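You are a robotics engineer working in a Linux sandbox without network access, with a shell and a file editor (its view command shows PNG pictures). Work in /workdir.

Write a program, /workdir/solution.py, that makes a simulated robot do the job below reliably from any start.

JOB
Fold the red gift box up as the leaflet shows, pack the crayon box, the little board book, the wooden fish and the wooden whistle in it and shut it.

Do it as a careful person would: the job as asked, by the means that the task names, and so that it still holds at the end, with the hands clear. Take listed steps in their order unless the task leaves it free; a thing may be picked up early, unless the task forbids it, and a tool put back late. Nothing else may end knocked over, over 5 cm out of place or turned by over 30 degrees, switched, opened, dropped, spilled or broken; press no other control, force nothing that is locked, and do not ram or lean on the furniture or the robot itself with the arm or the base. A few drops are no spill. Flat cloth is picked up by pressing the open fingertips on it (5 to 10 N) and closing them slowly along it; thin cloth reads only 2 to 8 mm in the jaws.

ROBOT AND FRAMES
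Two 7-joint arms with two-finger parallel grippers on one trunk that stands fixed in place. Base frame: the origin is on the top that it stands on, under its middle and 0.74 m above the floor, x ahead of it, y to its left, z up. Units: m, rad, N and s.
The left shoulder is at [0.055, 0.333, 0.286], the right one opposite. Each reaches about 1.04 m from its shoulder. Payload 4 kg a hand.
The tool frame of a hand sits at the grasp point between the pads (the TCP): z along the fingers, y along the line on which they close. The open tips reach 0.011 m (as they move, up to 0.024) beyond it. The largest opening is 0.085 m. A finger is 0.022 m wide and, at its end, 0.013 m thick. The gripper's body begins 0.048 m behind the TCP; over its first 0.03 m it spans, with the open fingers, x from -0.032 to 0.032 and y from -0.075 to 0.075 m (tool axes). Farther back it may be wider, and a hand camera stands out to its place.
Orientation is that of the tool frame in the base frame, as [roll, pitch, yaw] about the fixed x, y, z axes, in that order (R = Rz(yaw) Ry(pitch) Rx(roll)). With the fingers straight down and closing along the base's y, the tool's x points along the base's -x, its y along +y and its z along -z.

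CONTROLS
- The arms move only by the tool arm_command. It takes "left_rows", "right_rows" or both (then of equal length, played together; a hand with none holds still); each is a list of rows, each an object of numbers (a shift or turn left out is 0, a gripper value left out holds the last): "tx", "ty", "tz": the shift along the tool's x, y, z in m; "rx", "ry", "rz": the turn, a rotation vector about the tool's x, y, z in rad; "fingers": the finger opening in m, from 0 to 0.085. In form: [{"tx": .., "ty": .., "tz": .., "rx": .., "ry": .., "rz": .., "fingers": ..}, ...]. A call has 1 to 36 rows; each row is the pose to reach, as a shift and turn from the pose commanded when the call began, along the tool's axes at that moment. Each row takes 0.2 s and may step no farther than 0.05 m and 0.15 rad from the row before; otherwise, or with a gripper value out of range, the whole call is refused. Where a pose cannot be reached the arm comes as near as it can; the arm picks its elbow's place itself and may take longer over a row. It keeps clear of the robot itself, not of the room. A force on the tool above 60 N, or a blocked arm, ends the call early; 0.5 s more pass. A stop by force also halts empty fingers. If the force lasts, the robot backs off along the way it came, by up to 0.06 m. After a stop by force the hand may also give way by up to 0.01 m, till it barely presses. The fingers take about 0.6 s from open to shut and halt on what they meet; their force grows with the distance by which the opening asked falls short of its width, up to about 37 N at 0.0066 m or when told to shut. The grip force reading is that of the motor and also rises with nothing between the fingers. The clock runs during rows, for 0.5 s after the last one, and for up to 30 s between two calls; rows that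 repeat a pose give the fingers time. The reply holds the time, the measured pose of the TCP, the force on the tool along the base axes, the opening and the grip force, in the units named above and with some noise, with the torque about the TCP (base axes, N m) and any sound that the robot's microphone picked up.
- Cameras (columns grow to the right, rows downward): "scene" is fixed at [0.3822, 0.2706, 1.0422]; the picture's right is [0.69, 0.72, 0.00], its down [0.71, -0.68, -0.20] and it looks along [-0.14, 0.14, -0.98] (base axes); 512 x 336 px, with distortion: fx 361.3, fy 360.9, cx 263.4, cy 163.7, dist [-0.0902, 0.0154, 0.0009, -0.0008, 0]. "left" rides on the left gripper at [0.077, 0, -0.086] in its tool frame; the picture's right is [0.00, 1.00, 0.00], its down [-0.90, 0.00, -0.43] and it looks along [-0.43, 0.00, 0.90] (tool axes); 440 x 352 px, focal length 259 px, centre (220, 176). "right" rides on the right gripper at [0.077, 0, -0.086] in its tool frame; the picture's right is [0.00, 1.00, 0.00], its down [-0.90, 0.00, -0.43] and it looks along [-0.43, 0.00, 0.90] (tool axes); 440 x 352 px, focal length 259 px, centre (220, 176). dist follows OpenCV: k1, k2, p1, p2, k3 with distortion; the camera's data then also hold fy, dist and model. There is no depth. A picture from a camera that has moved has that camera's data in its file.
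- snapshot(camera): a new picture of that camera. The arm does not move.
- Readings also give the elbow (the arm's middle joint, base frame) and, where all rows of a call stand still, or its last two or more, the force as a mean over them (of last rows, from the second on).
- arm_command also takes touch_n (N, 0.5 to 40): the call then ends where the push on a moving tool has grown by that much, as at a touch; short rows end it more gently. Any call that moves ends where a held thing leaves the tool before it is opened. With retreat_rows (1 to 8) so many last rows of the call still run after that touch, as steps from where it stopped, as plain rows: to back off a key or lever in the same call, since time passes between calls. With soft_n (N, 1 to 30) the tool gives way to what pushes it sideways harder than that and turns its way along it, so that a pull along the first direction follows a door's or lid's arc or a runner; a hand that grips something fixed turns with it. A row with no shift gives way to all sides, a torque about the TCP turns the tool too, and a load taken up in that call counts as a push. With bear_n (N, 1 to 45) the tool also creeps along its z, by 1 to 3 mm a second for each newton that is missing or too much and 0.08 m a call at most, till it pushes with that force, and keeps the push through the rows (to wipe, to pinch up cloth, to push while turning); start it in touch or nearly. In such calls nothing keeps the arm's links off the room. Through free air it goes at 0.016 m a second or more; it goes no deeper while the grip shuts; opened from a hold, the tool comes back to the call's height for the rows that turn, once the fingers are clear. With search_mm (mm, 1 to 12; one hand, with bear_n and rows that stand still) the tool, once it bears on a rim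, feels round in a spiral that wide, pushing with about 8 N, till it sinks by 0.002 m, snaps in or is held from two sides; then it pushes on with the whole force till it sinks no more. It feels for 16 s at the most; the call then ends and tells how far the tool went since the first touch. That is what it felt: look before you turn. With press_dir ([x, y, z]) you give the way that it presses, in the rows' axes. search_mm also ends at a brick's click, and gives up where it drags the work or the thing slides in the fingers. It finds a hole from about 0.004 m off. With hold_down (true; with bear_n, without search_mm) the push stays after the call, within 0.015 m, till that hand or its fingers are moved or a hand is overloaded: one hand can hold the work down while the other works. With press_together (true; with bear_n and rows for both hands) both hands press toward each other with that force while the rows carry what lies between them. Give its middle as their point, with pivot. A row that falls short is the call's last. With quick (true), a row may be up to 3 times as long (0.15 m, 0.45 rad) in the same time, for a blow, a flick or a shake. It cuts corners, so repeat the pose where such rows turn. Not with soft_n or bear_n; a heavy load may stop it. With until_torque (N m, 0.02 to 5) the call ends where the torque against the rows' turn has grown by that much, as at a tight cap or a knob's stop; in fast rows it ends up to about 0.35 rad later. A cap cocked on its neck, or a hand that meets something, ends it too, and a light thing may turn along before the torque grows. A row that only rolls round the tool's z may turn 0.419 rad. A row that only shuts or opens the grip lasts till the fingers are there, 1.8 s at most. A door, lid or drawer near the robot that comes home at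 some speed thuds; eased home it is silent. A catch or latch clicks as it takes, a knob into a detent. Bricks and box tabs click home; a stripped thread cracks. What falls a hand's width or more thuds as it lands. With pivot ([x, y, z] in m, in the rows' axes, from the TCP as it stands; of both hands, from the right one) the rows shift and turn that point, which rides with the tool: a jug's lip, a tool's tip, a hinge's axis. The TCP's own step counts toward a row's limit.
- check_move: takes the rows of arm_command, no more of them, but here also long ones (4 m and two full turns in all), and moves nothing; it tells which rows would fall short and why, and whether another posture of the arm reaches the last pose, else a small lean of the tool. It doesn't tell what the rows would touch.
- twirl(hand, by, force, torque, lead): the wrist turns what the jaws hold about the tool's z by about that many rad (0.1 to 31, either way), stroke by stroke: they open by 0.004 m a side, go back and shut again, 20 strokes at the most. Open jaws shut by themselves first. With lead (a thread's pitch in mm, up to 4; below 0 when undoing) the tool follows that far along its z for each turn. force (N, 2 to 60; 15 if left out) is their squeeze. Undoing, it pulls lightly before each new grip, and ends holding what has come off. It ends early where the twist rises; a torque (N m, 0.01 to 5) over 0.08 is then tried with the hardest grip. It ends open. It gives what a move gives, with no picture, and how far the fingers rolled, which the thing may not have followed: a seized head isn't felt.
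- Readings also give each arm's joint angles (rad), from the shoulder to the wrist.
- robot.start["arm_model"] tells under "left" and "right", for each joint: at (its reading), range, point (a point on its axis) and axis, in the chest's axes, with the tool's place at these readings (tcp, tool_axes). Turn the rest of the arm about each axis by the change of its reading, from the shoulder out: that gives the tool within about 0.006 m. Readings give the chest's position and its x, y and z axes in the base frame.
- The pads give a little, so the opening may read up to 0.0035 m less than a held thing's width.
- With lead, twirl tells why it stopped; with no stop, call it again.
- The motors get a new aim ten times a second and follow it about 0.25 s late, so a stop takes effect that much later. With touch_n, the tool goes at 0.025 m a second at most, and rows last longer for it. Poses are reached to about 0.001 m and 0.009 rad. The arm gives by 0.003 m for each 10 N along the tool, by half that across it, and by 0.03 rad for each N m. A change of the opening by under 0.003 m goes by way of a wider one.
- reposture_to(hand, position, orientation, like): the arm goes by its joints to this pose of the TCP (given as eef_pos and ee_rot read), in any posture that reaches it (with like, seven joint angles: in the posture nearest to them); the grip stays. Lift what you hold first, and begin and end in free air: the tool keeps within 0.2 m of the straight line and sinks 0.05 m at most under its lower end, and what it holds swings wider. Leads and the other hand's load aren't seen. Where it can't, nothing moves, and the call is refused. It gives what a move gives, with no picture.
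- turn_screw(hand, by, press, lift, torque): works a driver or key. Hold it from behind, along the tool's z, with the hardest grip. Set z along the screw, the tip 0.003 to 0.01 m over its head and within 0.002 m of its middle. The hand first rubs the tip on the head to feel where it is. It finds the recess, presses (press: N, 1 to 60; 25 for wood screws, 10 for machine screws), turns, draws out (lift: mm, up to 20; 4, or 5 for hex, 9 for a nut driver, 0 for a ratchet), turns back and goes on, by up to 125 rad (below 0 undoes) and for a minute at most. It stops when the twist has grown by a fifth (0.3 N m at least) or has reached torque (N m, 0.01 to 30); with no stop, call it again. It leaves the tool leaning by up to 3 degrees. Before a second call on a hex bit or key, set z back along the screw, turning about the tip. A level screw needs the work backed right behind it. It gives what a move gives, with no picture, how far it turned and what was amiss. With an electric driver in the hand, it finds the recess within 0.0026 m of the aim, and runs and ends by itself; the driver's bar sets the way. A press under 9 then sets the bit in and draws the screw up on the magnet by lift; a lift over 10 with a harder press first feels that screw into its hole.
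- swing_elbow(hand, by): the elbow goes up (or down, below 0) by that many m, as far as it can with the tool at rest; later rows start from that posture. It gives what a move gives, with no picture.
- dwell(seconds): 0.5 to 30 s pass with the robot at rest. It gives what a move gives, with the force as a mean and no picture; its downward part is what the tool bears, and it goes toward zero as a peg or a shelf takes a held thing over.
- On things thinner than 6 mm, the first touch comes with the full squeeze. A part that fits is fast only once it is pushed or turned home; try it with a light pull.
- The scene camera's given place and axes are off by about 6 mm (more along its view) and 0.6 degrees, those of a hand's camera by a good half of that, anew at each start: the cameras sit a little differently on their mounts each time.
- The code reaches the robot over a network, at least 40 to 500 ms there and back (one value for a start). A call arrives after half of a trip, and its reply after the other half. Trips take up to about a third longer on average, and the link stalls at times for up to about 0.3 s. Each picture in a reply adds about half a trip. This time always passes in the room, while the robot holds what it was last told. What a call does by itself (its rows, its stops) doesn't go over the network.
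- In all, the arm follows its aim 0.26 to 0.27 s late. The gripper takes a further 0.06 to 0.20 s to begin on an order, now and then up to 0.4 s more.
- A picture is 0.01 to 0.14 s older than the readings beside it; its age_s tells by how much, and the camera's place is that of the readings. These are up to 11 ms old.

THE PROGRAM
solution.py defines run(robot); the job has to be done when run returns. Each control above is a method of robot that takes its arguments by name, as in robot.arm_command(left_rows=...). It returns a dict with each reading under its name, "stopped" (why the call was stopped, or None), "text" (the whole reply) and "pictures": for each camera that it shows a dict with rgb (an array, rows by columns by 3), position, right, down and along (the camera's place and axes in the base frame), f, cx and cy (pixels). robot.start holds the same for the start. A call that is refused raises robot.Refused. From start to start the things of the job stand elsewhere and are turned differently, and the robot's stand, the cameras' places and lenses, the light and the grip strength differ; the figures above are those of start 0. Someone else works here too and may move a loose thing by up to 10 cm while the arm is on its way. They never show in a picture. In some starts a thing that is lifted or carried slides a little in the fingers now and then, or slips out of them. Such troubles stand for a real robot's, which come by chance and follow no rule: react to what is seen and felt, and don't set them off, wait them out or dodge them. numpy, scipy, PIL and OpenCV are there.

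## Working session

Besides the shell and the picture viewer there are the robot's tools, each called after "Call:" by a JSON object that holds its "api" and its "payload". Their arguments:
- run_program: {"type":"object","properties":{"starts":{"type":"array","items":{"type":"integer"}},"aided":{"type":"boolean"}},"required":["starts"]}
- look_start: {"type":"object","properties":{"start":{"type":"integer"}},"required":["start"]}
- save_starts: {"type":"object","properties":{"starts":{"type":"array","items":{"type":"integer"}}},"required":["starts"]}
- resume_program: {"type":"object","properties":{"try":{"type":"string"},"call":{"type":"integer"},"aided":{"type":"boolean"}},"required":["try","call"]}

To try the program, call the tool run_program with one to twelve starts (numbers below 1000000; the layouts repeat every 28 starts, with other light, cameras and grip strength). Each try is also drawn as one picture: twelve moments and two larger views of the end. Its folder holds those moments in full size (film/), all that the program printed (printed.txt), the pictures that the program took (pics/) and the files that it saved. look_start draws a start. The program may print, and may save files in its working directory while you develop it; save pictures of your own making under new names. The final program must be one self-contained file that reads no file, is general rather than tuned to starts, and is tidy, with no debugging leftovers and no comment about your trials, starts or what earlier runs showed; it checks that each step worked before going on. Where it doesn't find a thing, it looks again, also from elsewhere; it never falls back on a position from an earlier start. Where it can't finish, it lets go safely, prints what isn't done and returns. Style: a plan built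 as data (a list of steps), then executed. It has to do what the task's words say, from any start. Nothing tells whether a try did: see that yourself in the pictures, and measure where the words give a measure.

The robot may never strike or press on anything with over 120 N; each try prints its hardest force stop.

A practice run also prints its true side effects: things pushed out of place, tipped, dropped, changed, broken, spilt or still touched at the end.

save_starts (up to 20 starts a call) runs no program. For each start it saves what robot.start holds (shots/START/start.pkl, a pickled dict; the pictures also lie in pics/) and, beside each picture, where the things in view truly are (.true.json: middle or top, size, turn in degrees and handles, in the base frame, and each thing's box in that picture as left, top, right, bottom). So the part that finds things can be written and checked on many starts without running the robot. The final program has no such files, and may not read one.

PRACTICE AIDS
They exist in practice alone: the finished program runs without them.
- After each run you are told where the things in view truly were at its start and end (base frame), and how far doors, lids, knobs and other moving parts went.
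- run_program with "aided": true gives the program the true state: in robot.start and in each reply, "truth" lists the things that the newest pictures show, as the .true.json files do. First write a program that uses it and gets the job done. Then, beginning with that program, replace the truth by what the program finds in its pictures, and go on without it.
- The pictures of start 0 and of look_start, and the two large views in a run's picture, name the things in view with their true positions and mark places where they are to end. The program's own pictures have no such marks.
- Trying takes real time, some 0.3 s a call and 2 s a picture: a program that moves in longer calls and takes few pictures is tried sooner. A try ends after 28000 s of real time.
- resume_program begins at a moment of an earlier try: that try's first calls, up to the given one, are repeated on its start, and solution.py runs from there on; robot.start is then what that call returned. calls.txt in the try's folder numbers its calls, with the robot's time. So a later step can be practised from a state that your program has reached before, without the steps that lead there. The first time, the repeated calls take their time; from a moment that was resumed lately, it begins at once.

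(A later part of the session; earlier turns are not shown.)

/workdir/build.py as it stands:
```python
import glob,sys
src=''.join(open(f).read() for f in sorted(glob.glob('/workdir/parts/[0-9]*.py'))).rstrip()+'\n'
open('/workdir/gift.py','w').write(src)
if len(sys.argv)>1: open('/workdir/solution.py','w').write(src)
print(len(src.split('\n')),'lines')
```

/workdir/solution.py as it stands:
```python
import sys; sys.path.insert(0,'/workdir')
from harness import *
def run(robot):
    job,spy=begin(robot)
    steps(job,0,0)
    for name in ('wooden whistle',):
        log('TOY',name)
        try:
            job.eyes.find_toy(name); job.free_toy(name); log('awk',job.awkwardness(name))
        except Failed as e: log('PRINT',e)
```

```bash
cd /workdir && for s in 74 58; do sed -n '/TOY/,$p' runs/065_start$s/log.txt | sed 's/  */ /g' | cut -c1-90; awk '$5<45' runs/065_start$s/trace.txt | cut -c1-42; done
```

```text
[37] TOY wooden whistle
[40] spot_toy wooden whistle [ 0.1644 0.4476 36. ] err 0.7 -0.0 yaw 1 scores [0.63 0.8 ] 
[40] drawing 0.92 left lean 52 by [ 0.0417 -0.2364 0. ] 
[51] spot_toy wooden whistle [ 0.1635 0.416 36. ] err 0.4 -0.3 yaw 1 scores [0.65 0.76] 
[51] drawing 0.73 left lean 52 by [ 0.0365 -0.2068 0. ] 
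[61] spot_toy wooden whistle [ 0.1628 0.3906 33. ] err -0.2 -0.6 yaw -1 scores [0.66 0.75]
[61] drawing 0.64 right lean 40 by [ 0.0313 -0.1773 0. ] 
[74] spot_toy wooden whistle [ 0.1636 0.3767 36. ] err -0.9 -0.2 yaw 2 scores [0.64 0.76] 
[74] drawing 0.65 right lean 40 by [ 0.0313 -0.1773 0. ] 
[85] spot_toy wooden whistle [ 0.1652 0.3525 36. ] err -0.5 -0.3 yaw 2 scores [0.64 0.75] 
[85] drawing 0.51 right lean 52 by [ 0.0564 -0.0205 0. ] 
[97] spot_toy wooden whistle [ 0.2037 0.3441 33. ] err -1.2 -0.5 yaw 0 scores [0.71 0.77] 
[97] drawing 0.58 right lean 10 by [ 0.026 -0.1477 0. ] 
[110] spot_toy wooden whistle [ 0.201 0.3357 33. ] err 1.0 -0.3 yaw 0 scores [0.66 0.75] 
[110] awk 0.4142711907566784
[45] l 500 229 26 o0.2 F(0 -1 1) Fo(0 0 1)
[46] l 500 229 26 o0.2 F(1 -1 6) Fo(1 0 0)
[47] l 339 149 24 o0.2 F(0 0 -1) Fo(0 -1 0
[48] l 284 122 23 o0.2 F(1 1 -1) Fo(0 0 0)
[54] l 473 222 25 o0.2 F(1 0 2) Fo(0 0 0) 
[55] l 473 222 25 o0.2 F(-2 0 5) Fo(1 0 0)
[56] l 311 142 23 o0.2 F(0 1 0) Fo(0 0 0) 
[57] l 286 129 23 o0.2 F(-1 0 0) Fo(1 0 0)
[65] r 452 218 24 o0.2 F(0 1 1) Fo(0 0 1) 
[66] r 452 218 24 o0.2 F(-1 -1 3) Fo(0 -1 
[67] r 452 218 24 o0.2 F(0 -1 3) Fo(-1 -1 
[68] r 453 218 24 o0.2 F(-2 0 4) Fo(0 0 0)
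[69] r 290 138 21 o0.2 F(0 1 0) Fo(1 0 0) 
[78] r 439 213 24 o0.2 F(-1 0 1) Fo(-1 0 0
[79] r 438 213 24 o0.2 F(-1 -1 3) Fo(1 -1 
[80] r 438 213 24 o0.2 F(-2 1 5) Fo(0 0 0)
[81] r 278 134 21 o0.2 F(0 0 0) Fo(0 0 0) 
[89] r 416 204 26 o0.2 F(-1 0 1) Fo(0 0 0)
[90] r 417 204 26 o0.2 F(-1 0 3) Fo(0 0 -1
[91] r 417 204 26 o0.2 F(0 0 3) Fo(0 1 1) 
[92] r 417 204 26 o0.2 F(1 0 4) Fo(-1 0 -1
[93] r 412 142 24 o0.2 F(-2 -1 3) Fo(0 0 1
[102] r 424 165 44 o0.2 F(-1 0 1) Fo(0 0 0
[103] r 424 166 19 o0.2 F(-1 0 0) Fo(0 0 -
[104] r 424 165 19 o0.2 F(-1 0 3) Fo(0 1 0
[105] r 424 165 19 o0.2 F(-1 -1 5) Fo(0 0 
[106] r 289 99 16 o0.2 F(0 -1 1) Fo(0 -1 0
[35] TOY wooden whistle
[37] spot_toy wooden whistle [ 0.0078 0.6801 150. ] err -0.2 -0.0 yaw 0 scores [0.79 0.87]
[37] drawing 1.00 left lean 25 by [0.27 0. 0. ] 
[48] spot_toy wooden whistle [ 0.033 0.6784 150. ] err 0.7 0.8 yaw 0 scores [0.8 0.86] 
[48] drawing 0.91 left lean 25 by [0.27 0. 0. ] 
[59] spot_toy wooden whistle [ 0.0516 0.6762 150. ] err 0.4 0.5 yaw -1 scores [0.77 0.85] 
[59] drawing 0.82 left lean 25 by [0.24 0. 0. ] 
[68] spot_toy wooden whistle [ 0.0702 0.6734 150. ] err 2.2 0.6 yaw -1 scores [0.76 0.85] 
[68] awk 1.030001114590282
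[41] l 214 545 21 o0.1 F(0 0 0) Fo(-1 0 0)
[42] l 214 545 21 o0.1 F(-2 -1 5) Fo(0 0 0
[43] l 327 405 19 o0.1 F(0 -1 0) Fo(0 0 0)
[44] l 386 335 20 o0.1 F(0 0 0) Fo(0 -1 0)
[52] l 230 524 21 o0.1 F(-1 0 1) Fo(-1 0 1
[53] l 230 524 22 o0.1 F(-1 -1 5) Fo(0 0 0
[54] l 344 385 19 o0.1 F(0 1 1) Fo(-1 0 1)
[55] l 400 315 19 o0.1 F(0 0 0) Fo(0 0 0) 
[62] l 239 509 21 o0.1 F(0 0 0) Fo(0 1 0) 
[63] l 239 509 22 o0.1 F(-1 0 5) Fo(1 0 0)
[64] l 353 369 19 o0.1 F(1 0 0) Fo(0 0 -1)
[65] l 390 323 19 o0.1 F(0 1 0) Fo(0 0 0) 
```

```bash
cd /workdir && cp solution.py /tmp/dragtest.py && python build.py x && python -m pyflakes solution.py 2>/dev/null; head -20 solution.py; cp -r parts parts_066
```

```text
1909 lines
"""Fold the red gift box, pack the four toys in it and shut it.

The box is described in its own frame: u to its right, v toward its lid, z up from the table.
Lengths are in metres and angles in degrees unless a name or a comment says otherwise.
"""
from collections import namedtuple
from contextlib import suppress
from itertools import product

import cv2
import numpy as np
from scipy import ndimage
from scipy.sparse import csr_matrix
from scipy.sparse.csgraph import dijkstra
from scipy.spatial import cKDTree
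from scipy.spatial.transform import Rotation

# ------------------------------------------------------------------------------------------------ geometry
X, Y, Z = np.eye(3)
HANDS = ("left", "right")
```

Call:
{"api": "run_program", "payload": {"starts": [87,65,66,67,75,81,71,73]}}

```text
start 87: the program ran to its end; ended at 2312 s after 691 calls; force stops 0; side effects: none; picture: runs/066_start87/film.png
truly, at the start (base frame, m): red gift box middle [0.259, 0.295, 0.002], turned 60.0 degrees; crayon box middle [0.247, 0.666, 0.009], turned -87.0 degrees; red gift box inside top [0.255, 0.297, 0.003], turned 60.0 degrees; little board book middle [0.055, 0.612, 0.009], turned -155.0 degrees; wooden fish middle [0.189, 0.773, 0.009], turned 151.0 degrees; wooden whistle middle [0.058, 0.704, 0.009], turned -148.0 degrees; red gift box left front ear middle [0.274, 0.147, 0.002], turned to -0.0 degrees (shut 90.0, open 0.0); red gift box front wall middle [0.335, 0.251, 0.002], turned to 0.0 degrees (shut 90.0, open 0.0); red gift box left wall top middle [0.178, 0.156, 0.002], turned to 0.0 degrees (shut 90.0, open 0.0); red gift box left outer wall middle [0.195, 0.184, 0.002], turned to -0.0 degrees (shut 90.0, open 0.0); red gift box left inner wall middle [0.162, 0.128, 0.002], turned to 0.0 degrees (shut 90.0, open 0.0); red gift box right lid wing middle [0.16, 0.477, 0.002], turned to 0.0 degrees (shut 90.0, open 0.0); red gift box right front ear middle [0.395, 0.357, 0.002], turned to -0.0 degrees (shut 90.0, open 0.0); red gift box left back ear middle [0.123, 0.234, 0.002], turned to 0.0 degrees (shut 90.0, open 0.0); red gift box tuck flap middle [0.034, 0.424, 0.002], turned to -0.0 degrees (shut 90.0, open 0.0); red gift box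 back wall middle [0.182, 0.339, 0.002], turned to -0.0 degrees (shut 90.0, open 0.0)
truly, at the end (base frame, m): red gift box middle [0.327, 0.202, 0.002], turned -164.0 degrees; crayon box middle [0.378, 0.208, 0.012], turned -73.0 degrees; red gift box inside top [0.328, 0.198, 0.003], turned -164.0 degrees; little board book middle [0.329, 0.179, 0.012], turned -164.0 degrees; wooden fish middle [0.28, 0.165, 0.012], turned 106.0 degrees; wooden whistle middle [0.292, 0.221, 0.012], turned -164.0 degrees; red gift box tuck flap middle [0.337, 0.167, 0.195], turned to 36.3 degrees (shut 90.0, open 0.0); red gift box left lid wing middle [0.418, 0.194, 0.118], turned to 94.3 degrees (shut 90.0, open 0.0); red gift box left wall top middle [0.418, 0.228, 0.061], turned to 83.7 degrees (shut 90.0, open 0.0); red gift box lid middle [0.342, 0.149, 0.118], turned to 1.5 degrees (shut 90.0, open 0.0); small candle middle [0.235, -0.355, 0.036], turned 90.0 degrees; red gift box front wall middle [0.31, 0.258, 0.031], turned to 90.1 degrees (shut 90.0, open 0.0); spindle middle [0.176, -0.432, 0.094], turned 90.0 degrees; red gift box left inner wall middle [0.414, 0.227, 0.032], turned to 95.6 degrees (shut 90.0, open 0.0); red gift box left outer wall middle [0.421, 0.229, 0.031], turned to 89.6 degrees (shut 90.0, open 0.0); red gift box right lid wing middle [0.253, 0.146, 0.118], turned to 92.5 degrees (shut 90.0, open 0.0)
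truly, parts that move: red gift box left front ear turns from 90 (shut) to 0 (open) degrees: -0 at the start, -22.9 to 152.7 on the way, 89.5 at the end; red gift box front wall turns from 90 (shut) to 0 (open) degrees: 0 at the start, 0 to 144.5 on the way, 90.1 at the end; red gift box left wall top turns from 90 (shut) to 0 (open) degrees: 0 at the start, -0.1 to 94.1 on the way, 83.7 at the end; red gift box left outer wall turns from 90 (shut) to 0 (open) degrees: -0 at the start, -0 to 90.4 on the way, 89.6 at the end; red gift box left inner wall turns from 90 (shut) to 0 (open) degrees: 0 at the start, -0.1 to 109.4 on the way, 95.6 at the end; red gift box right lid wing turns from 90 (shut) to 0 (open) degrees: 0 at the start, -0.5 to 155.9 on the way, 92.5 at the end; red gift box right front ear turns from 90 (shut) to 0 (open) degrees: -0 at the start, -22.9 to 151 on the way, 89.5 at the end; red gift box left back ear turns from 90 (shut) to 0 (open) degrees: 0 at the start, -24.9 to 150.2 on the way, 89.5 at the end
Could not raise the front wall: the card did not stay folded
Could not fold the tuck flap: the card did not stay folded
Could not fold the tuck flap: the card is not between the fingers
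Could not fold the tuck flap: the card is not between the fingers
Could not fold the tuck flap: the card is not between the fingers
Not done: fold the tuck flap; shut the lid

start 65: the program ran to its end; ended at 1931 s after 616 calls; force stops 0; side effects: none; picture: runs/066_start65/film.png
truly, at the start (base frame, m): red gift box middle [0.314, 0.353, 0.002], turned 67.0 degrees; crayon box middle [0.062, 0.622, 0.009], turned -19.0 degrees; red gift box inside top [0.31, 0.355, 0.003], turned 67.0 degrees; little board book middle [0.035, 0.748, 0.009], turned -110.0 degrees; wooden fish middle [0.147, 0.723, 0.009], turned -108.0 degrees; wooden whistle middle [0.288, 0.622, 0.009], turned 50.0 degrees; red gift box left front ear middle [0.347, 0.208, 0.002], turned to -0.0 degrees (shut 90.0, open 0.0); red gift box left inner wall middle [0.238, 0.176, 0.002], turned to 0.0 degrees (shut 90.0, open 0.0); red gift box left wall top middle [0.251, 0.206, 0.002], turned to 0.0 degrees (shut 90.0, open 0.0); red gift box left outer wall middle [0.264, 0.236, 0.002], turned to -0.0 degrees (shut 90.0, open 0.0); red gift box front wall middle [0.395, 0.319, 0.002], turned to 0.0 degrees (shut 90.0, open 0.0); red gift box right lid wing middle [0.194, 0.523, 0.002], turned to 0.0 degrees (shut 90.0, open 0.0); red gift box left back ear middle [0.186, 0.276, 0.002], turned to 0.0 degrees (shut 90.0, open 0.0); red gift box tuck flap middle [0.076, 0.455, 0.002], turned to -0.0 degrees (shut 90.0, open 0.0); small candle middle [0.285, -0.305, 0.036], turned 90.0 degrees; pillar middle [0.225, -0.315, 0.083], turned 90.0 degrees
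truly, at the end (base frame, m): red gift box right wall top middle [0.29, -0.002, 0.061], turned to 81.4 degrees (shut 90.0, open 0.0); red gift box left wall top middle [0.255, 0.185, 0.061], turned to 82.2 degrees (shut 90.0, open 0.0); red gift box right lid wing middle [0.288, 0.007, 0.037], turned to 93.4 degrees (shut 90.0, open 0.0); red gift box right inner wall middle [0.289, 0.002, 0.033], turned to 97.8 degrees (shut 90.0, open 0.0); red gift box right outer wall middle [0.291, -0.005, 0.031], turned to 89.6 degrees (shut 90.0, open 0.0); red gift box lid middle [0.273, 0.091, 0.058], turned to 90.8 degrees (shut 90.0, open 0.0); red gift box left lid wing middle [0.256, 0.176, 0.037], turned to 91.5 degrees (shut 90.0, open 0.0); red gift box left inner wall middle [0.255, 0.181, 0.032], turned to 97.0 degrees (shut 90.0, open 0.0); red gift box left outer wall middle [0.254, 0.188, 0.031], turned to 89.6 degrees (shut 90.0, open 0.0); red gift box back wall middle [0.33, 0.102, 0.031], turned to 91.3 degrees (shut 90.0, open 0.0); red gift box front wall middle [0.214, 0.08, 0.031], turned to 89.0 degrees (shut 90.0, open 0.0); pillar middle [0.225, -0.315, 0.083], turned 90.0 degrees; small candle middle [0.285, -0.305, 0.036], turned 90.0 degrees; spindle middle [0.226, -0.382, 0.094], turned 90.0 degrees; small candle middle [0.285, -0.355, 0.036], turned 90.0 degrees
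truly, parts that move: red gift box left front ear turns from 90 (shut) to 0 (open) degrees: -0 at the start, -22.3 to 149.4 on the way, 89.5 at the end; red gift box left inner wall turns from 90 (shut) to 0 (open) degrees: 0 at the start, 0 to 108.9 on the way, 97 at the end; red gift box left wall top turns from 90 (shut) to 0 (open) degrees: 0 at the start, 0 to 94.1 on the way, 82.2 at the end; red gift box left outer wall turns from 90 (shut) to 0 (open) degrees: -0 at the start, -0 to 90.4 on the way, 89.6 at the end; red gift box front wall turns from 90 (shut) to 0 (open) degrees: 0 at the start, 0 to 144.3 on the way, 89 at the end; red gift box right lid wing turns from 90 (shut) to 0 (open) degrees: 0 at the start, 0 to 157.6 on the way, 93.4 at the end; red gift box left back ear turns from 90 (shut) to 0 (open) degrees: 0 at the start, -27.8 to 148.8 on the way, 89.5 at the end; red gift box tuck flap turns from 90 (shut) to 0 (open) degrees: -0 at the start, -0 to 116 on the way, 88.8 at the end
The box is folded, packed and shut.

start 66: the program ran to its end; ended at 2154 s after 645 calls; force stops 0; side effects: none; picture: runs/066_start66/film.png
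truly, at the start (base frame, m): red gift box middle [0.215, 0.261, 0.002], turned 79.0 degrees; crayon box middle [0.273, 0.655, 0.009], turned 29.0 degrees; red gift box inside top [0.211, 0.262, 0.003], turned 79.0 degrees; little board book middle [0.011, 0.487, 0.009], turned 100.0 degrees; wooden fish middle [0.174, 0.683, 0.009], turned 18.0 degrees; wooden whistle middle [0.114, 0.566, 0.009], turned 74.0 degrees; red gift box left front ear middle [0.278, 0.125, 0.002], turned to -0.0 degrees (shut 90.0, open 0.0); red gift box left inner wall middle [0.178, 0.071, 0.002], turned to 0.0 degrees (shut 90.0, open 0.0); red gift box left wall top middle [0.185, 0.103, 0.002], turned to 0.0 degrees (shut 90.0, open 0.0); red gift box left outer wall middle [0.191, 0.135, 0.002], turned to -0.0 degrees (shut 90.0, open 0.0); red gift box front wall middle [0.301, 0.244, 0.002], turned to 0.0 degrees (shut 90.0, open 0.0); red gift box left back ear middle [0.106, 0.158, 0.002], turned to 0.0 degrees (shut 90.0, open 0.0); red gift box right front ear middle [0.323, 0.363, 0.002], turned to -0.0 degrees (shut 90.0, open 0.0); red gift box back wall middle [0.128, 0.277, 0.002], turned to -0.0 degrees (shut 90.0, open 0.0)
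truly, at the end (base frame, m): red gift box left wall top middle [0.27, 0.023, 0.061], turned to 81.9 degrees (shut 90.0, open 0.0); red gift box right wall top middle [0.224, -0.162, 0.061], turned to 82.0 degrees (shut 90.0, open 0.0); red gift box left lid wing middle [0.267, 0.013, 0.037], turned to 95.5 degrees (shut 90.0, open 0.0); red gift box left inner wall middle [0.269, 0.019, 0.032], turned to 97.3 degrees (shut 90.0, open 0.0); red gift box left outer wall middle [0.27, 0.026, 0.031], turned to 89.6 degrees (shut 90.0, open 0.0); red gift box lid middle [0.247, -0.07, 0.058], turned to 91.0 degrees (shut 90.0, open 0.0); red gift box right lid wing middle [0.226, -0.154, 0.036], turned to 90.5 degrees (shut 90.0, open 0.0); red gift box right inner wall middle [0.225, -0.159, 0.032], turned to 97.2 degrees (shut 90.0, open 0.0); red gift box right outer wall middle [0.224, -0.166, 0.031], turned to 89.6 degrees (shut 90.0, open 0.0); red gift box back wall middle [0.304, -0.084, 0.031], turned to 91.3 degrees (shut 90.0, open 0.0); red gift box front wall middle [0.189, -0.056, 0.031], turned to 89.1 degrees (shut 90.0, open 0.0); pillar middle [0.125, -0.415, 0.083], turned 90.0 degrees; small candle middle [0.185, -0.405, 0.036], turned 90.0 degrees; spindle middle [0.126, -0.482, 0.094], turned 90.0 degrees; small candle middle [0.185, -0.455, 0.036], turned 90.0 degrees
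truly, parts that move: red gift box left front ear turns from 90 (shut) to 0 (open) degrees: -0 at the start, -22.9 to 153.6 on the way, 89.5 at the end; red gift box left inner wall turns from 90 (shut) to 0 (open) degrees: 0 at the start, 0 to 108.4 on the way, 97.3 at the end; red gift box left wall top turns from 90 (shut) to 0 (open) degrees: 0 at the start, -0.6 to 92.3 on the way, 81.9 at the end; red gift box left outer wall turns from 90 (shut) to 0 (open) degrees: -0 at the start, -0.9 to 90.4 on the way, 89.6 at the end; red gift box front wall turns from 90 (shut) to 0 (open) degrees: 0 at the start, 0 to 144.5 on the way, 89.1 at the end; red gift box left back ear turns from 90 (shut) to 0 (open) degrees: 0 at the start, -27.8 to 148.9 on the way, 89.5 at the end; red gift box right front ear turns from 90 (shut) to 0 (open) degrees: -0 at the start, -22.9 to 152.3 on the way, 89.5 at the end; red gift box back wall turns from 90 (shut) to 0 (open) degrees: -0 at the start, -0 to 148 on the way, 91.3 at the end
The box is folded, packed and shut.

start 67: the program ran to its end; ended at 1743 s after 634 calls; force stops 0; side effects: none; picture: runs/066_start67/film.png
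truly, at the start (base frame, m): red gift box middle [0.241, 0.261, 0.002], turned 72.0 degrees; crayon box middle [0.058, 0.679, 0.009], turned 125.0 degrees; red gift box inside top [0.238, 0.262, 0.003], turned 72.0 degrees; little board book middle [0.114, 0.787, 0.009], turned 88.0 degrees; wooden fish middle [0.289, 0.58, 0.009], turned 96.0 degrees; wooden whistle middle [0.391, 0.621, 0.009], turned 82.0 degrees; red gift box left front ear middle [0.287, 0.119, 0.002], turned to -0.0 degrees (shut 90.0, open 0.0); red gift box right inner wall middle [0.301, 0.445, 0.002], turned to 0.0 degrees (shut 90.0, open 0.0); red gift box right wall top middle [0.291, 0.414, 0.002], turned to 0.0 degrees (shut 90.0, open 0.0); red gift box right front ear middle [0.362, 0.349, 0.002], turned to -0.0 degrees (shut 90.0, open 0.0); red gift box right outer wall middle [0.281, 0.383, 0.002], turned to -0.0 degrees (shut 90.0, open 0.0); red gift box left inner wall middle [0.181, 0.078, 0.002], turned to 0.0 degrees (shut 90.0, open 0.0); red gift box left wall top middle [0.192, 0.108, 0.002], turned to 0.0 degrees (shut 90.0, open 0.0); red gift box left outer wall middle [0.202, 0.14, 0.002], turned to -0.0 degrees (shut 90.0, open 0.0); red gift box front wall middle [0.325, 0.234, 0.002], turned to 0.0 degrees (shut 90.0, open 0.0); red gift box left back ear middle [0.121, 0.173, 0.002], turned to 0.0 degrees (shut 90.0, open 0.0)
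truly, at the end (base frame, m): red gift box left wall top middle [0.26, 0.158, 0.061], turned to 84.7 degrees (shut 90.0, open 0.0); red gift box lid middle [0.262, 0.063, 0.058], turned to 91.0 degrees (shut 90.0, open 0.0); red gift box left lid wing middle [0.26, 0.15, 0.036], turned to 89.0 degrees (shut 90.0, open 0.0); red gift box left inner wall middle [0.26, 0.154, 0.032], turned to 94.6 degrees (shut 90.0, open 0.0); red gift box left outer wall middle [0.26, 0.162, 0.031], turned to 89.5 degrees (shut 90.0, open 0.0); spindle middle [0.176, -0.432, 0.094], turned 90.0 degrees; pillar middle [0.175, -0.365, 0.083], turned 90.0 degrees; red gift box back wall middle [0.32, 0.064, 0.031], turned to 91.3 degrees (shut 90.0, open 0.0); red gift box front wall middle [0.202, 0.062, 0.031], turned to 89.1 degrees (shut 90.0, open 0.0); red gift box right wall top middle [0.263, -0.032, 0.061], turned to 82.0 degrees (shut 90.0, open 0.0); small candle middle [0.235, -0.355, 0.036], turned 90.0 degrees; small candle middle [0.235, -0.405, 0.036], turned 90.0 degrees; red gift box right lid wing middle [0.262, -0.022, 0.036], turned to 93.9 degrees (shut 90.0, open 0.0); red gift box right inner wall middle [0.263, -0.028, 0.032], turned to 97.2 degrees (shut 90.0, open 0.0); pillar middle [0.175, -0.495, 0.083], turned 90.0 degrees; red gift box right outer wall middle [0.263, -0.035, 0.031], turned to 89.6 degrees (shut 90.0, open 0.0)
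truly, parts that move: red gift box left front ear turns from 90 (shut) to 0 (open) degrees: -0 at the start, -25 to 149 on the way, 89.5 at the end; red gift box right inner wall turns from 90 (shut) to 0 (open) degrees: 0 at the start, 0 to 98.9 on the way, 97.2 at the end; red gift box right wall top turns from 90 (shut) to 0 (open) degrees: 0 at the start, -0.5 to 93 on the way, 82 at the end; red gift box right front ear turns from 90 (shut) to 0 (open) degrees: -0 at the start, -25 to 153.6 on the way, 89.5 at the end; red gift box right outer wall turns from 90 (shut) to 0 (open) degrees: -0 at the start, -1.9 to 90.4 on the way, 89.6 at the end; red gift box left inner wall turns from 90 (shut) to 0 (open) degrees: 0 at the start, 0 to 108.7 on the way, 94.6 at the end; red gift box left wall top turns from 90 (shut) to 0 (open) degrees: 0 at the start, 0 to 94.1 on the way, 84.7 at the end; red gift box left outer wall turns from 90 (shut) to 0 (open) degrees: -0 at the start, -0 to 90.4 on the way, 89.5 at the end
The box is folded, packed and shut.

start 75: the program ran to its end; ended at 1763 s after 630 calls; force stops 0; side effects: none; picture: runs/066_start75/film.png
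truly, at the start (base frame, m): red gift box middle [0.19, -0.132, 0.002], turned 74.0 degrees; crayon box middle [0.132, 0.149, 0.009], turned 124.0 degrees; red gift box inside top [0.186, -0.131, 0.003], turned 74.0 degrees; little board book middle [0.034, 0.24, 0.009], turned 3.0 degrees; wooden fish middle [0.158, 0.348, 0.009], turned 132.0 degrees; wooden whistle middle [0.252, 0.289, 0.009], turned -88.0 degrees; red gift box right front ear middle [0.307, -0.04, 0.002], turned to -0.0 degrees (shut 90.0, open 0.0); red gift box right inner wall middle [0.243, 0.053, 0.002], turned to 0.0 degrees (shut 90.0, open 0.0); red gift box right wall top middle [0.234, 0.022, 0.002], turned to 0.0 degrees (shut 90.0, open 0.0); red gift box right outer wall middle [0.225, -0.009, 0.002], turned to -0.0 degrees (shut 90.0, open 0.0); red gift box front wall middle [0.274, -0.157, 0.002], turned to 0.0 degrees (shut 90.0, open 0.0); red gift box right back ear middle [0.139, 0.008, 0.002], turned to 0.0 degrees (shut 90.0, open 0.0)
truly, at the end (base frame, m): red gift box right wall top middle [0.28, -0.004, 0.061], turned to 82.6 degrees (shut 90.0, open 0.0); red gift box left wall top middle [0.24, 0.182, 0.061], turned to 81.9 degrees (shut 90.0, open 0.0); red gift box right lid wing middle [0.278, 0.006, 0.036], turned to 93.8 degrees (shut 90.0, open 0.0); red gift box right inner wall middle [0.28, 0.0, 0.032], turned to 96.7 degrees (shut 90.0, open 0.0); red gift box right outer wall middle [0.281, -0.007, 0.031], turned to 89.6 degrees (shut 90.0, open 0.0); red gift box lid middle [0.26, 0.089, 0.058], turned to 91.0 degrees (shut 90.0, open 0.0); red gift box left lid wing middle [0.242, 0.173, 0.036], turned to 92.5 degrees (shut 90.0, open 0.0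); red gift box left inner wall middle [0.241, 0.179, 0.032], turned to 97.4 degrees (shut 90.0, open 0.0); red gift box left outer wall middle [0.239, 0.186, 0.031], turned to 89.6 degrees (shut 90.0, open 0.0); red gift box back wall middle [0.317, 0.102, 0.031], turned to 91.3 degrees (shut 90.0, open 0.0); red gift box front wall middle [0.202, 0.077, 0.031], turned to 89.0 degrees (shut 90.0, open 0.0)
truly, parts that move: red gift box right front ear turns from 90 (shut) to 0 (open) degrees: -0 at the start, -13.9 to 153.7 on the way, 89.5 at the end; red gift box right inner wall turns from 90 (shut) to 0 (open) degrees: 0 at the start, 0 to 102.8 on the way, 96.7 at the end; red gift box right wall top turns from 90 (shut) to 0 (open) degrees: 0 at the start, -0.6 to 93.9 on the way, 82.6 at the end; red gift box right outer wall turns from 90 (shut) to 0 (open) degrees: -0 at the start, -1.3 to 90.4 on the way, 89.6 at the end; red gift box front wall turns from 90 (shut) to 0 (open) degrees: 0 at the start, -0.1 to 142.9 on the way, 89 at the end; red gift box right back ear turns from 90 (shut) to 0 (open) degrees: 0 at the start, -27.8 to 148.5 on the way, 89.5 at the end; red gift box back wall turns from 90 (shut) to 0 (open) degrees: -0 at the start, -0 to 147.8 on the way, 91.3 at the end; red gift box left front ear turns from 90 (shut) to 0 (open) degrees: -0 at the start, -13.9 to 154.4 on the way, 89.5 at the end
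The box is folded, packed and shut.

start 81: the program ran to its end; ended at 352 s after 173 calls; force stops 0; side effects: none; picture: runs/066_start81/film.png
truly, at the start (base frame, m): red gift box middle [0.257, -0.177, 0.002], turned 74.0 degrees; crayon box middle [0.049, 0.139, 0.009], turned 146.0 degrees; red gift box inside top [0.253, -0.176, 0.003], turned 74.0 degrees; little board book middle [0.229, 0.32, 0.009], turned -158.0 degrees; wooden fish middle [0.233, 0.184, 0.009], turned 62.0 degrees; wooden whistle middle [0.319, 0.193, 0.009], turned 38.0 degrees; red gift box right front ear middle [0.374, -0.085, 0.002], turned to -0.0 degrees (shut 90.0, open 0.0); red gift box right outer wall middle [0.293, -0.054, 0.002], turned to -0.0 degrees (shut 90.0, open 0.0); red gift box right wall top middle [0.302, -0.022, 0.002], turned to 0.0 degrees (shut 90.0, open 0.0); red gift box right inner wall middle [0.311, 0.009, 0.002], turned to 0.0 degrees (shut 90.0, open 0.0); red gift box front wall middle [0.342, -0.201, 0.002], turned to 0.0 degrees (shut 90.0, open 0.0); red gift box right back ear middle [0.207, -0.036, 0.002], turned to 0.0 degrees (shut 90.0, open 0.0); red gift box back wall middle [0.172, -0.152, 0.002], turned to -0.0 degrees (shut 90.0, open 0.0); red gift box right lid wing middle [0.118, -0.023, 0.002], turned to 0.0 degrees (shut 90.0, open 0.0); red gift box left front ear middle [0.307, -0.317, 0.002], turned to -0.0 degrees (shut 90.0, open 0.0); red gift box left outer wall middle [0.222, -0.3, 0.002], turned to -0.0 degrees (shut 90.0, open 0.0)
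truly, at the end (base frame, m): red gift box middle [0.257, -0.177, 0.002], turned 74.0 degrees; crayon box middle [0.049, 0.139, 0.009], turned 146.0 degrees; red gift box inside top [0.253, -0.176, 0.003], turned 74.0 degrees; little board book middle [0.229, 0.32, 0.009], turned -158.0 degrees; wooden fish middle [0.233, 0.184, 0.009], turned 62.0 degrees; wooden whistle middle [0.319, 0.193, 0.009], turned 38.0 degrees; red gift box left front ear middle [0.307, -0.317, 0.002], turned to -0.0 degrees (shut 90.0, open 0.0); red gift box front wall middle [0.342, -0.201, 0.002], turned to 0.0 degrees (shut 90.0, open 0.0); red gift box left outer wall middle [0.222, -0.3, 0.002], turned to -0.0 degrees (shut 90.0, open 0.0); red gift box right inner wall middle [0.311, 0.009, 0.002], turned to 0.0 degrees (shut 90.0, open 0.0); red gift box right front ear middle [0.374, -0.085, 0.002], turned to -0.0 degrees (shut 90.0, open 0.0); red gift box left wall top middle [0.213, -0.331, 0.002], turned to 0.0 degrees (shut 90.0, open 0.0); red gift box left inner wall middle [0.204, -0.362, 0.002], turned to 0.0 degrees (shut 90.0, open 0.0); red gift box right wall top middle [0.302, -0.022, 0.002], turned to 0.0 degrees (shut 90.0, open 0.0)
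truly, parts that move: red gift box right front ear turns from 90 (shut) to 0 (open) degrees: -0 at the start, -0 to -0 on the way, -0 at the end; red gift box right outer wall turns from 90 (shut) to 0 (open) degrees: -0 at the start, -0 to -0 on the way, -0 at the end; red gift box right wall top turns from 90 (shut) to 0 (open) degrees: 0 at the start, 0 to 0 on the way, 0 at the end; red gift box right inner wall turns from 90 (shut) to 0 (open) degrees: 0 at the start, 0 to 0 on the way, 0 at the end; red gift box front wall turns from 90 (shut) to 0 (open) degrees: 0 at the start, 0 to 0 on the way, 0 at the end; red gift box right back ear turns from 90 (shut) to 0 (open) degrees: 0 at the start, 0 to 0 on the way, 0 at the end; red gift box back wall turns from 90 (shut) to 0 (open) degrees: -0 at the start, -0 to -0 on the way, -0 at the end; red gift box right lid wing turns from 90 (shut) to 0 (open) degrees: 0 at the start, 0 to 0 on the way, 0 at the end
Could not find the things: no hand can look there
Could not find the things: no hand can look there
Could not find the things: no hand can look there
Could not find the things: no hand can look there
Not done: find the things; raise the front wall; raise the back wall; fold the right ears in; fold the left ears in; roll the right wall over its ears and lock it; roll the left wall over its ears and lock it; pack the crayon box; pack the board book; pack the wooden fish; pack the wooden whistle; fold the lid's right wing; fold the lid's left wing; fold the tuck flap; shut the lid

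start 71: the program ran to its end; ended at 2017 s after 620 calls; force stops 0; side effects: none; picture: runs/066_start71/film.png
truly, at the start (base frame, m): red gift box middle [0.26, 0.232, 0.002], turned 118.0 degrees; crayon box middle [0.227, 0.77, 0.009], turned 50.0 degrees; red gift box inside top [0.257, 0.23, 0.003], turned 118.0 degrees; little board book middle [0.014, 0.612, 0.009], turned -177.0 degrees; wooden fish middle [0.356, 0.655, 0.009], turned -168.0 degrees; wooden whistle middle [0.29, 0.548, 0.009], turned 77.0 degrees; red gift box left inner wall middle [0.351, 0.061, 0.002], turned to 0.0 degrees (shut 90.0, open 0.0); red gift box left wall top middle [0.335, 0.089, 0.002], turned to 0.0 degrees (shut 90.0, open 0.0); red gift box left outer wall middle [0.32, 0.118, 0.002], turned to -0.0 degrees (shut 90.0, open 0.0); red gift box left back ear middle [0.24, 0.084, 0.002], turned to 0.0 degrees (shut 90.0, open 0.0); red gift box left front ear middle [0.394, 0.165, 0.002], turned to -0.0 degrees (shut 90.0, open 0.0); red gift box left lid wing middle [0.155, 0.053, 0.002], turned to 0.0 degrees (shut 90.0, open 0.0); red gift box back wall middle [0.182, 0.19, 0.002], turned to -0.0 degrees (shut 90.0, open 0.0); red gift box front wall middle [0.338, 0.273, 0.002], turned to 0.0 degrees (shut 90.0, open 0.0); red gift box lid middle [0.105, 0.15, 0.002], turned to -0.0 degrees (shut 90.0, open 0.0)
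truly, at the end (base frame, m): red gift box right wall top middle [0.298, 0.012, 0.061], turned to 81.2 degrees (shut 90.0, open 0.0); red gift box left wall top middle [0.265, 0.2, 0.061], turned to 80.5 degrees (shut 90.0, open 0.0); red gift box right lid wing middle [0.296, 0.022, 0.037], turned to 94.9 degrees (shut 90.0, open 0.0); red gift box right inner wall middle [0.298, 0.016, 0.033], turned to 98.1 degrees (shut 90.0, open 0.0); red gift box right outer wall middle [0.299, 0.009, 0.031], turned to 89.6 degrees (shut 90.0, open 0.0); red gift box lid middle [0.282, 0.106, 0.058], turned to 91.0 degrees (shut 90.0, open 0.0); red gift box left lid wing middle [0.267, 0.192, 0.036], turned to 89.4 degrees (shut 90.0, open 0.0); red gift box left inner wall middle [0.266, 0.196, 0.033], turned to 98.7 degrees (shut 90.0, open 0.0); red gift box left outer wall middle [0.265, 0.203, 0.031], turned to 89.6 degrees (shut 90.0, open 0.0); red gift box back wall middle [0.339, 0.116, 0.031], turned to 91.3 degrees (shut 90.0, open 0.0); red gift box front wall middle [0.223, 0.096, 0.031], turned to 89.0 degrees (shut 90.0, open 0.0); red gift box tuck flap middle [0.226, 0.096, 0.03], turned to 88.6 degrees (shut 90.0, open 0.0); small candle middle [0.235, -0.355, 0.036], turned 90.0 degrees
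truly, parts that move: red gift box left inner wall turns from 90 (shut) to 0 (open) degrees: 0 at the start, 0 to 108.8 on the way, 98.7 at the end; red gift box left wall top turns from 90 (shut) to 0 (open) degrees: 0 at the start, 0 to 89.1 on the way, 80.5 at the end; red gift box left outer wall turns from 90 (shut) to 0 (open) degrees: -0 at the start, -0 to 90.4 on the way, 89.6 at the end; red gift box left back ear turns from 90 (shut) to 0 (open) degrees: 0 at the start, -27.8 to 149.2 on the way, 89.5 at the end; red gift box left front ear turns from 90 (shut) to 0 (open) degrees: -0 at the start, -14.7 to 154.5 on the way, 89.5 at the end; red gift box left lid wing turns from 90 (shut) to 0 (open) degrees: 0 at the start, 0 to 160.7 on the way, 89.4 at the end; red gift box back wall turns from 90 (shut) to 0 (open) degrees: -0 at the start, -0 to 147.9 on the way, 91.3 at the end; red gift box front wall turns from 90 (shut) to 0 (open) degrees: 0 at the start, 0 to 143.3 on the way, 89 at the end
The box is folded, packed and shut.

start 73: the program ran to its end; ended at 2023 s after 681 calls; force stops 1, the hardest at 63 N; side effects: none; picture: runs/066_start73/film.png
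truly, at the start (base frame, m): red gift box middle [0.25, 0.256, 0.002], turned 121.0 degrees; crayon box middle [0.337, 0.764, 0.009], turned -121.0 degrees; red gift box inside top [0.246, 0.254, 0.003], turned 121.0 degrees; little board book middle [0.231, 0.801, 0.009], turned 173.0 degrees; wooden fish middle [0.186, 0.618, 0.009], turned 161.0 degrees; wooden whistle middle [0.281, 0.525, 0.009], turned 70.0 degrees; red gift box left inner wall middle [0.349, 0.09, 0.002], turned to 0.0 degrees (shut 90.0, open 0.0); red gift box left wall top middle [0.332, 0.118, 0.002], turned to 0.0 degrees (shut 90.0, open 0.0); red gift box left outer wall middle [0.315, 0.146, 0.002], turned to -0.0 degrees (shut 90.0, open 0.0); red gift box left front ear middle [0.387, 0.196, 0.002], turned to -0.0 degrees (shut 90.0, open 0.0); red gift box left back ear middle [0.237, 0.107, 0.002], turned to 0.0 degrees (shut 90.0, open 0.0); red gift box left lid wing middle [0.154, 0.072, 0.002], turned to 0.0 degrees (shut 90.0, open 0.0); red gift box front wall middle [0.325, 0.301, 0.002], turned to 0.0 degrees (shut 90.0, open 0.0); red gift box back wall middle [0.173, 0.21, 0.002], turned to -0.0 degrees (shut 90.0, open 0.0); red gift box lid middle [0.099, 0.166, 0.002], turned to -0.0 degrees (shut 90.0, open 0.0); red gift box tuck flap middle [0.027, 0.123, 0.002], turned to -0.0 degrees (shut 90.0, open 0.0)
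truly, at the end (base frame, m): red gift box middle [0.249, 0.065, 0.002], turned -95.0 degrees; pillar middle [0.175, -0.315, 0.083], turned 90.0 degrees; spindle middle [0.176, -0.382, 0.094], turned 90.0 degrees; small candle middle [0.235, -0.305, 0.036], turned 90.0 degrees; small candle middle [0.235, -0.355, 0.036], turned 90.0 degrees; red gift box left wall top middle [0.258, 0.16, 0.061], turned to 80.7 degrees (shut 90.0, open 0.0); pillar middle [0.175, -0.445, 0.083], turned 90.0 degrees; small candle middle [0.235, -0.405, 0.036], turned 90.0 degrees; red gift box tuck flap middle [0.189, 0.07, 0.117], turned to 55.1 degrees (shut 90.0, open 0.0); candle block middle [0.205, -0.38, 0.01], turned 90.0 degrees; small candle middle [0.235, -0.455, 0.036], turned 90.0 degrees; red gift box lid middle [0.26, 0.064, 0.093], turned to 54.1 degrees (shut 90.0, open 0.0); red gift box right lid wing middle [0.239, -0.019, 0.076], turned to 96.6 degrees (shut 90.0, open 0.0); red gift box right wall top middle [0.241, -0.03, 0.061], turned to 82.1 degrees (shut 90.0, open 0.0); cross bar middle [0.32, -0.425, 0.005], turned 87.0 degrees; red gift box right outer wall middle [0.241, -0.033, 0.031], turned to 89.6 degrees (shut 90.0, open 0.0)
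truly, parts that move: red gift box left inner wall turns from 90 (shut) to 0 (open) degrees: 0 at the start, 0 to 103.5 on the way, 98.5 at the end; red gift box left wall top turns from 90 (shut) to 0 (open) degrees: 0 at the start, 0 to 89.5 on the way, 80.7 at the end; red gift box left outer wall turns from 90 (shut) to 0 (open) degrees: -0 at the start, -0 to 90.4 on the way, 89.6 at the end; red gift box left front ear turns from 90 (shut) to 0 (open) degrees: -0 at the start, -24.3 to 154.8 on the way, 89.5 at the end; red gift box left back ear turns from 90 (shut) to 0 (open) degrees: 0 at the start, -41.6 to 147.8 on the way, 89.5 at the end; red gift box left lid wing turns from 90 (shut) to 0 (open) degrees: 0 at the start, -0.1 to 157.5 on the way, 93.4 at the end; red gift box front wall turns from 90 (shut) to 0 (open) degrees: 0 at the start, 0 to 145 on the way, 91.3 at the end; red gift box back wall turns from 90 (shut) to 0 (open) degrees: -0 at the start, -0 to 151.2 on the way, 91.3 at the end
Could not shut the lid: the right hand was stopped: stopped in row 3 (right hand): the force on the tool passed its limit at 63 N (the readings are from after the stop); the commanded pose is now the measured one
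Could not shut the lid: the card did not stay folded
Could not shut the lid: the fingers met something on their way down
Could not shut the lid: the fingers met something on their way down
Not done: shut the lid
```

```bash
cd /workdir; ls; wc -l parts/*.py; for s in 81 87 73; do echo == $s; cat runs/066_start$s/printed.txt; done
```

```text
__pycache__
aid.py
build.py
card.py
core.py
dev.py
ed.py
gift.py
harness.py
kin.py
kinmock.py
lg
mock.py
offline.py
parts
parts_062
parts_063
parts_066
pics
runs
shots
sm
solution.py
start0
strokes.py
t1.py
t10.py
t2.py
t3.py
t4.py
t5.py
t6.py
t7.py
t8.py
t9.py
util.py
v
vt.py
  172 parts/1_geometry.py
   96 parts/2_card.py
   87 parts/3_arm.py
  179 parts/4_body.py
  178 parts/5_sight.py
   86 parts/6_room.py
  292 parts/7_strokes.py
  248 parts/8_planner.py
  520 parts/9a_job.py
   50 parts/9b_plan.py
 1908 total
== 81
Could not find the things: no hand can look there
Could not find the things: no hand can look there
Could not find the things: no hand can look there
Could not find the things: no hand can look there
Not done: find the things; raise the front wall; raise the back wall; fold the right ears in; fold the left ears in; roll the right wall over its ears and lock it; roll the left wall over its ears and lock it; pack the crayon box; pack the board book; pack the wooden fish; pack the wooden whistle; fold the lid's right wing; fold the lid's left wing; fold the tuck flap; shut the lid
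== 87
Could not raise the front wall: the card did not stay folded
Could not fold the tuck flap: the card did not stay folded
Could not fold the tuck flap: the card is not between the fingers
Could not fold the tuck flap: the card is not between the fingers
Could not fold the tuck flap: the card is not between the fingers
Not done: fold the tuck flap; shut the lid
== 73
Could not shut the lid: the right hand was stopped: stopped in row 3 (right hand): the force on the tool passed its limit at 63 N (the readings are from after the stop); the commanded pose is now the measured one
Could not shut the lid: the card did not stay folded
Could not shut the lid: the fingers met something on their way down
Could not shut the lid: the fingers met something on their way down
Not done: shut the lid
```

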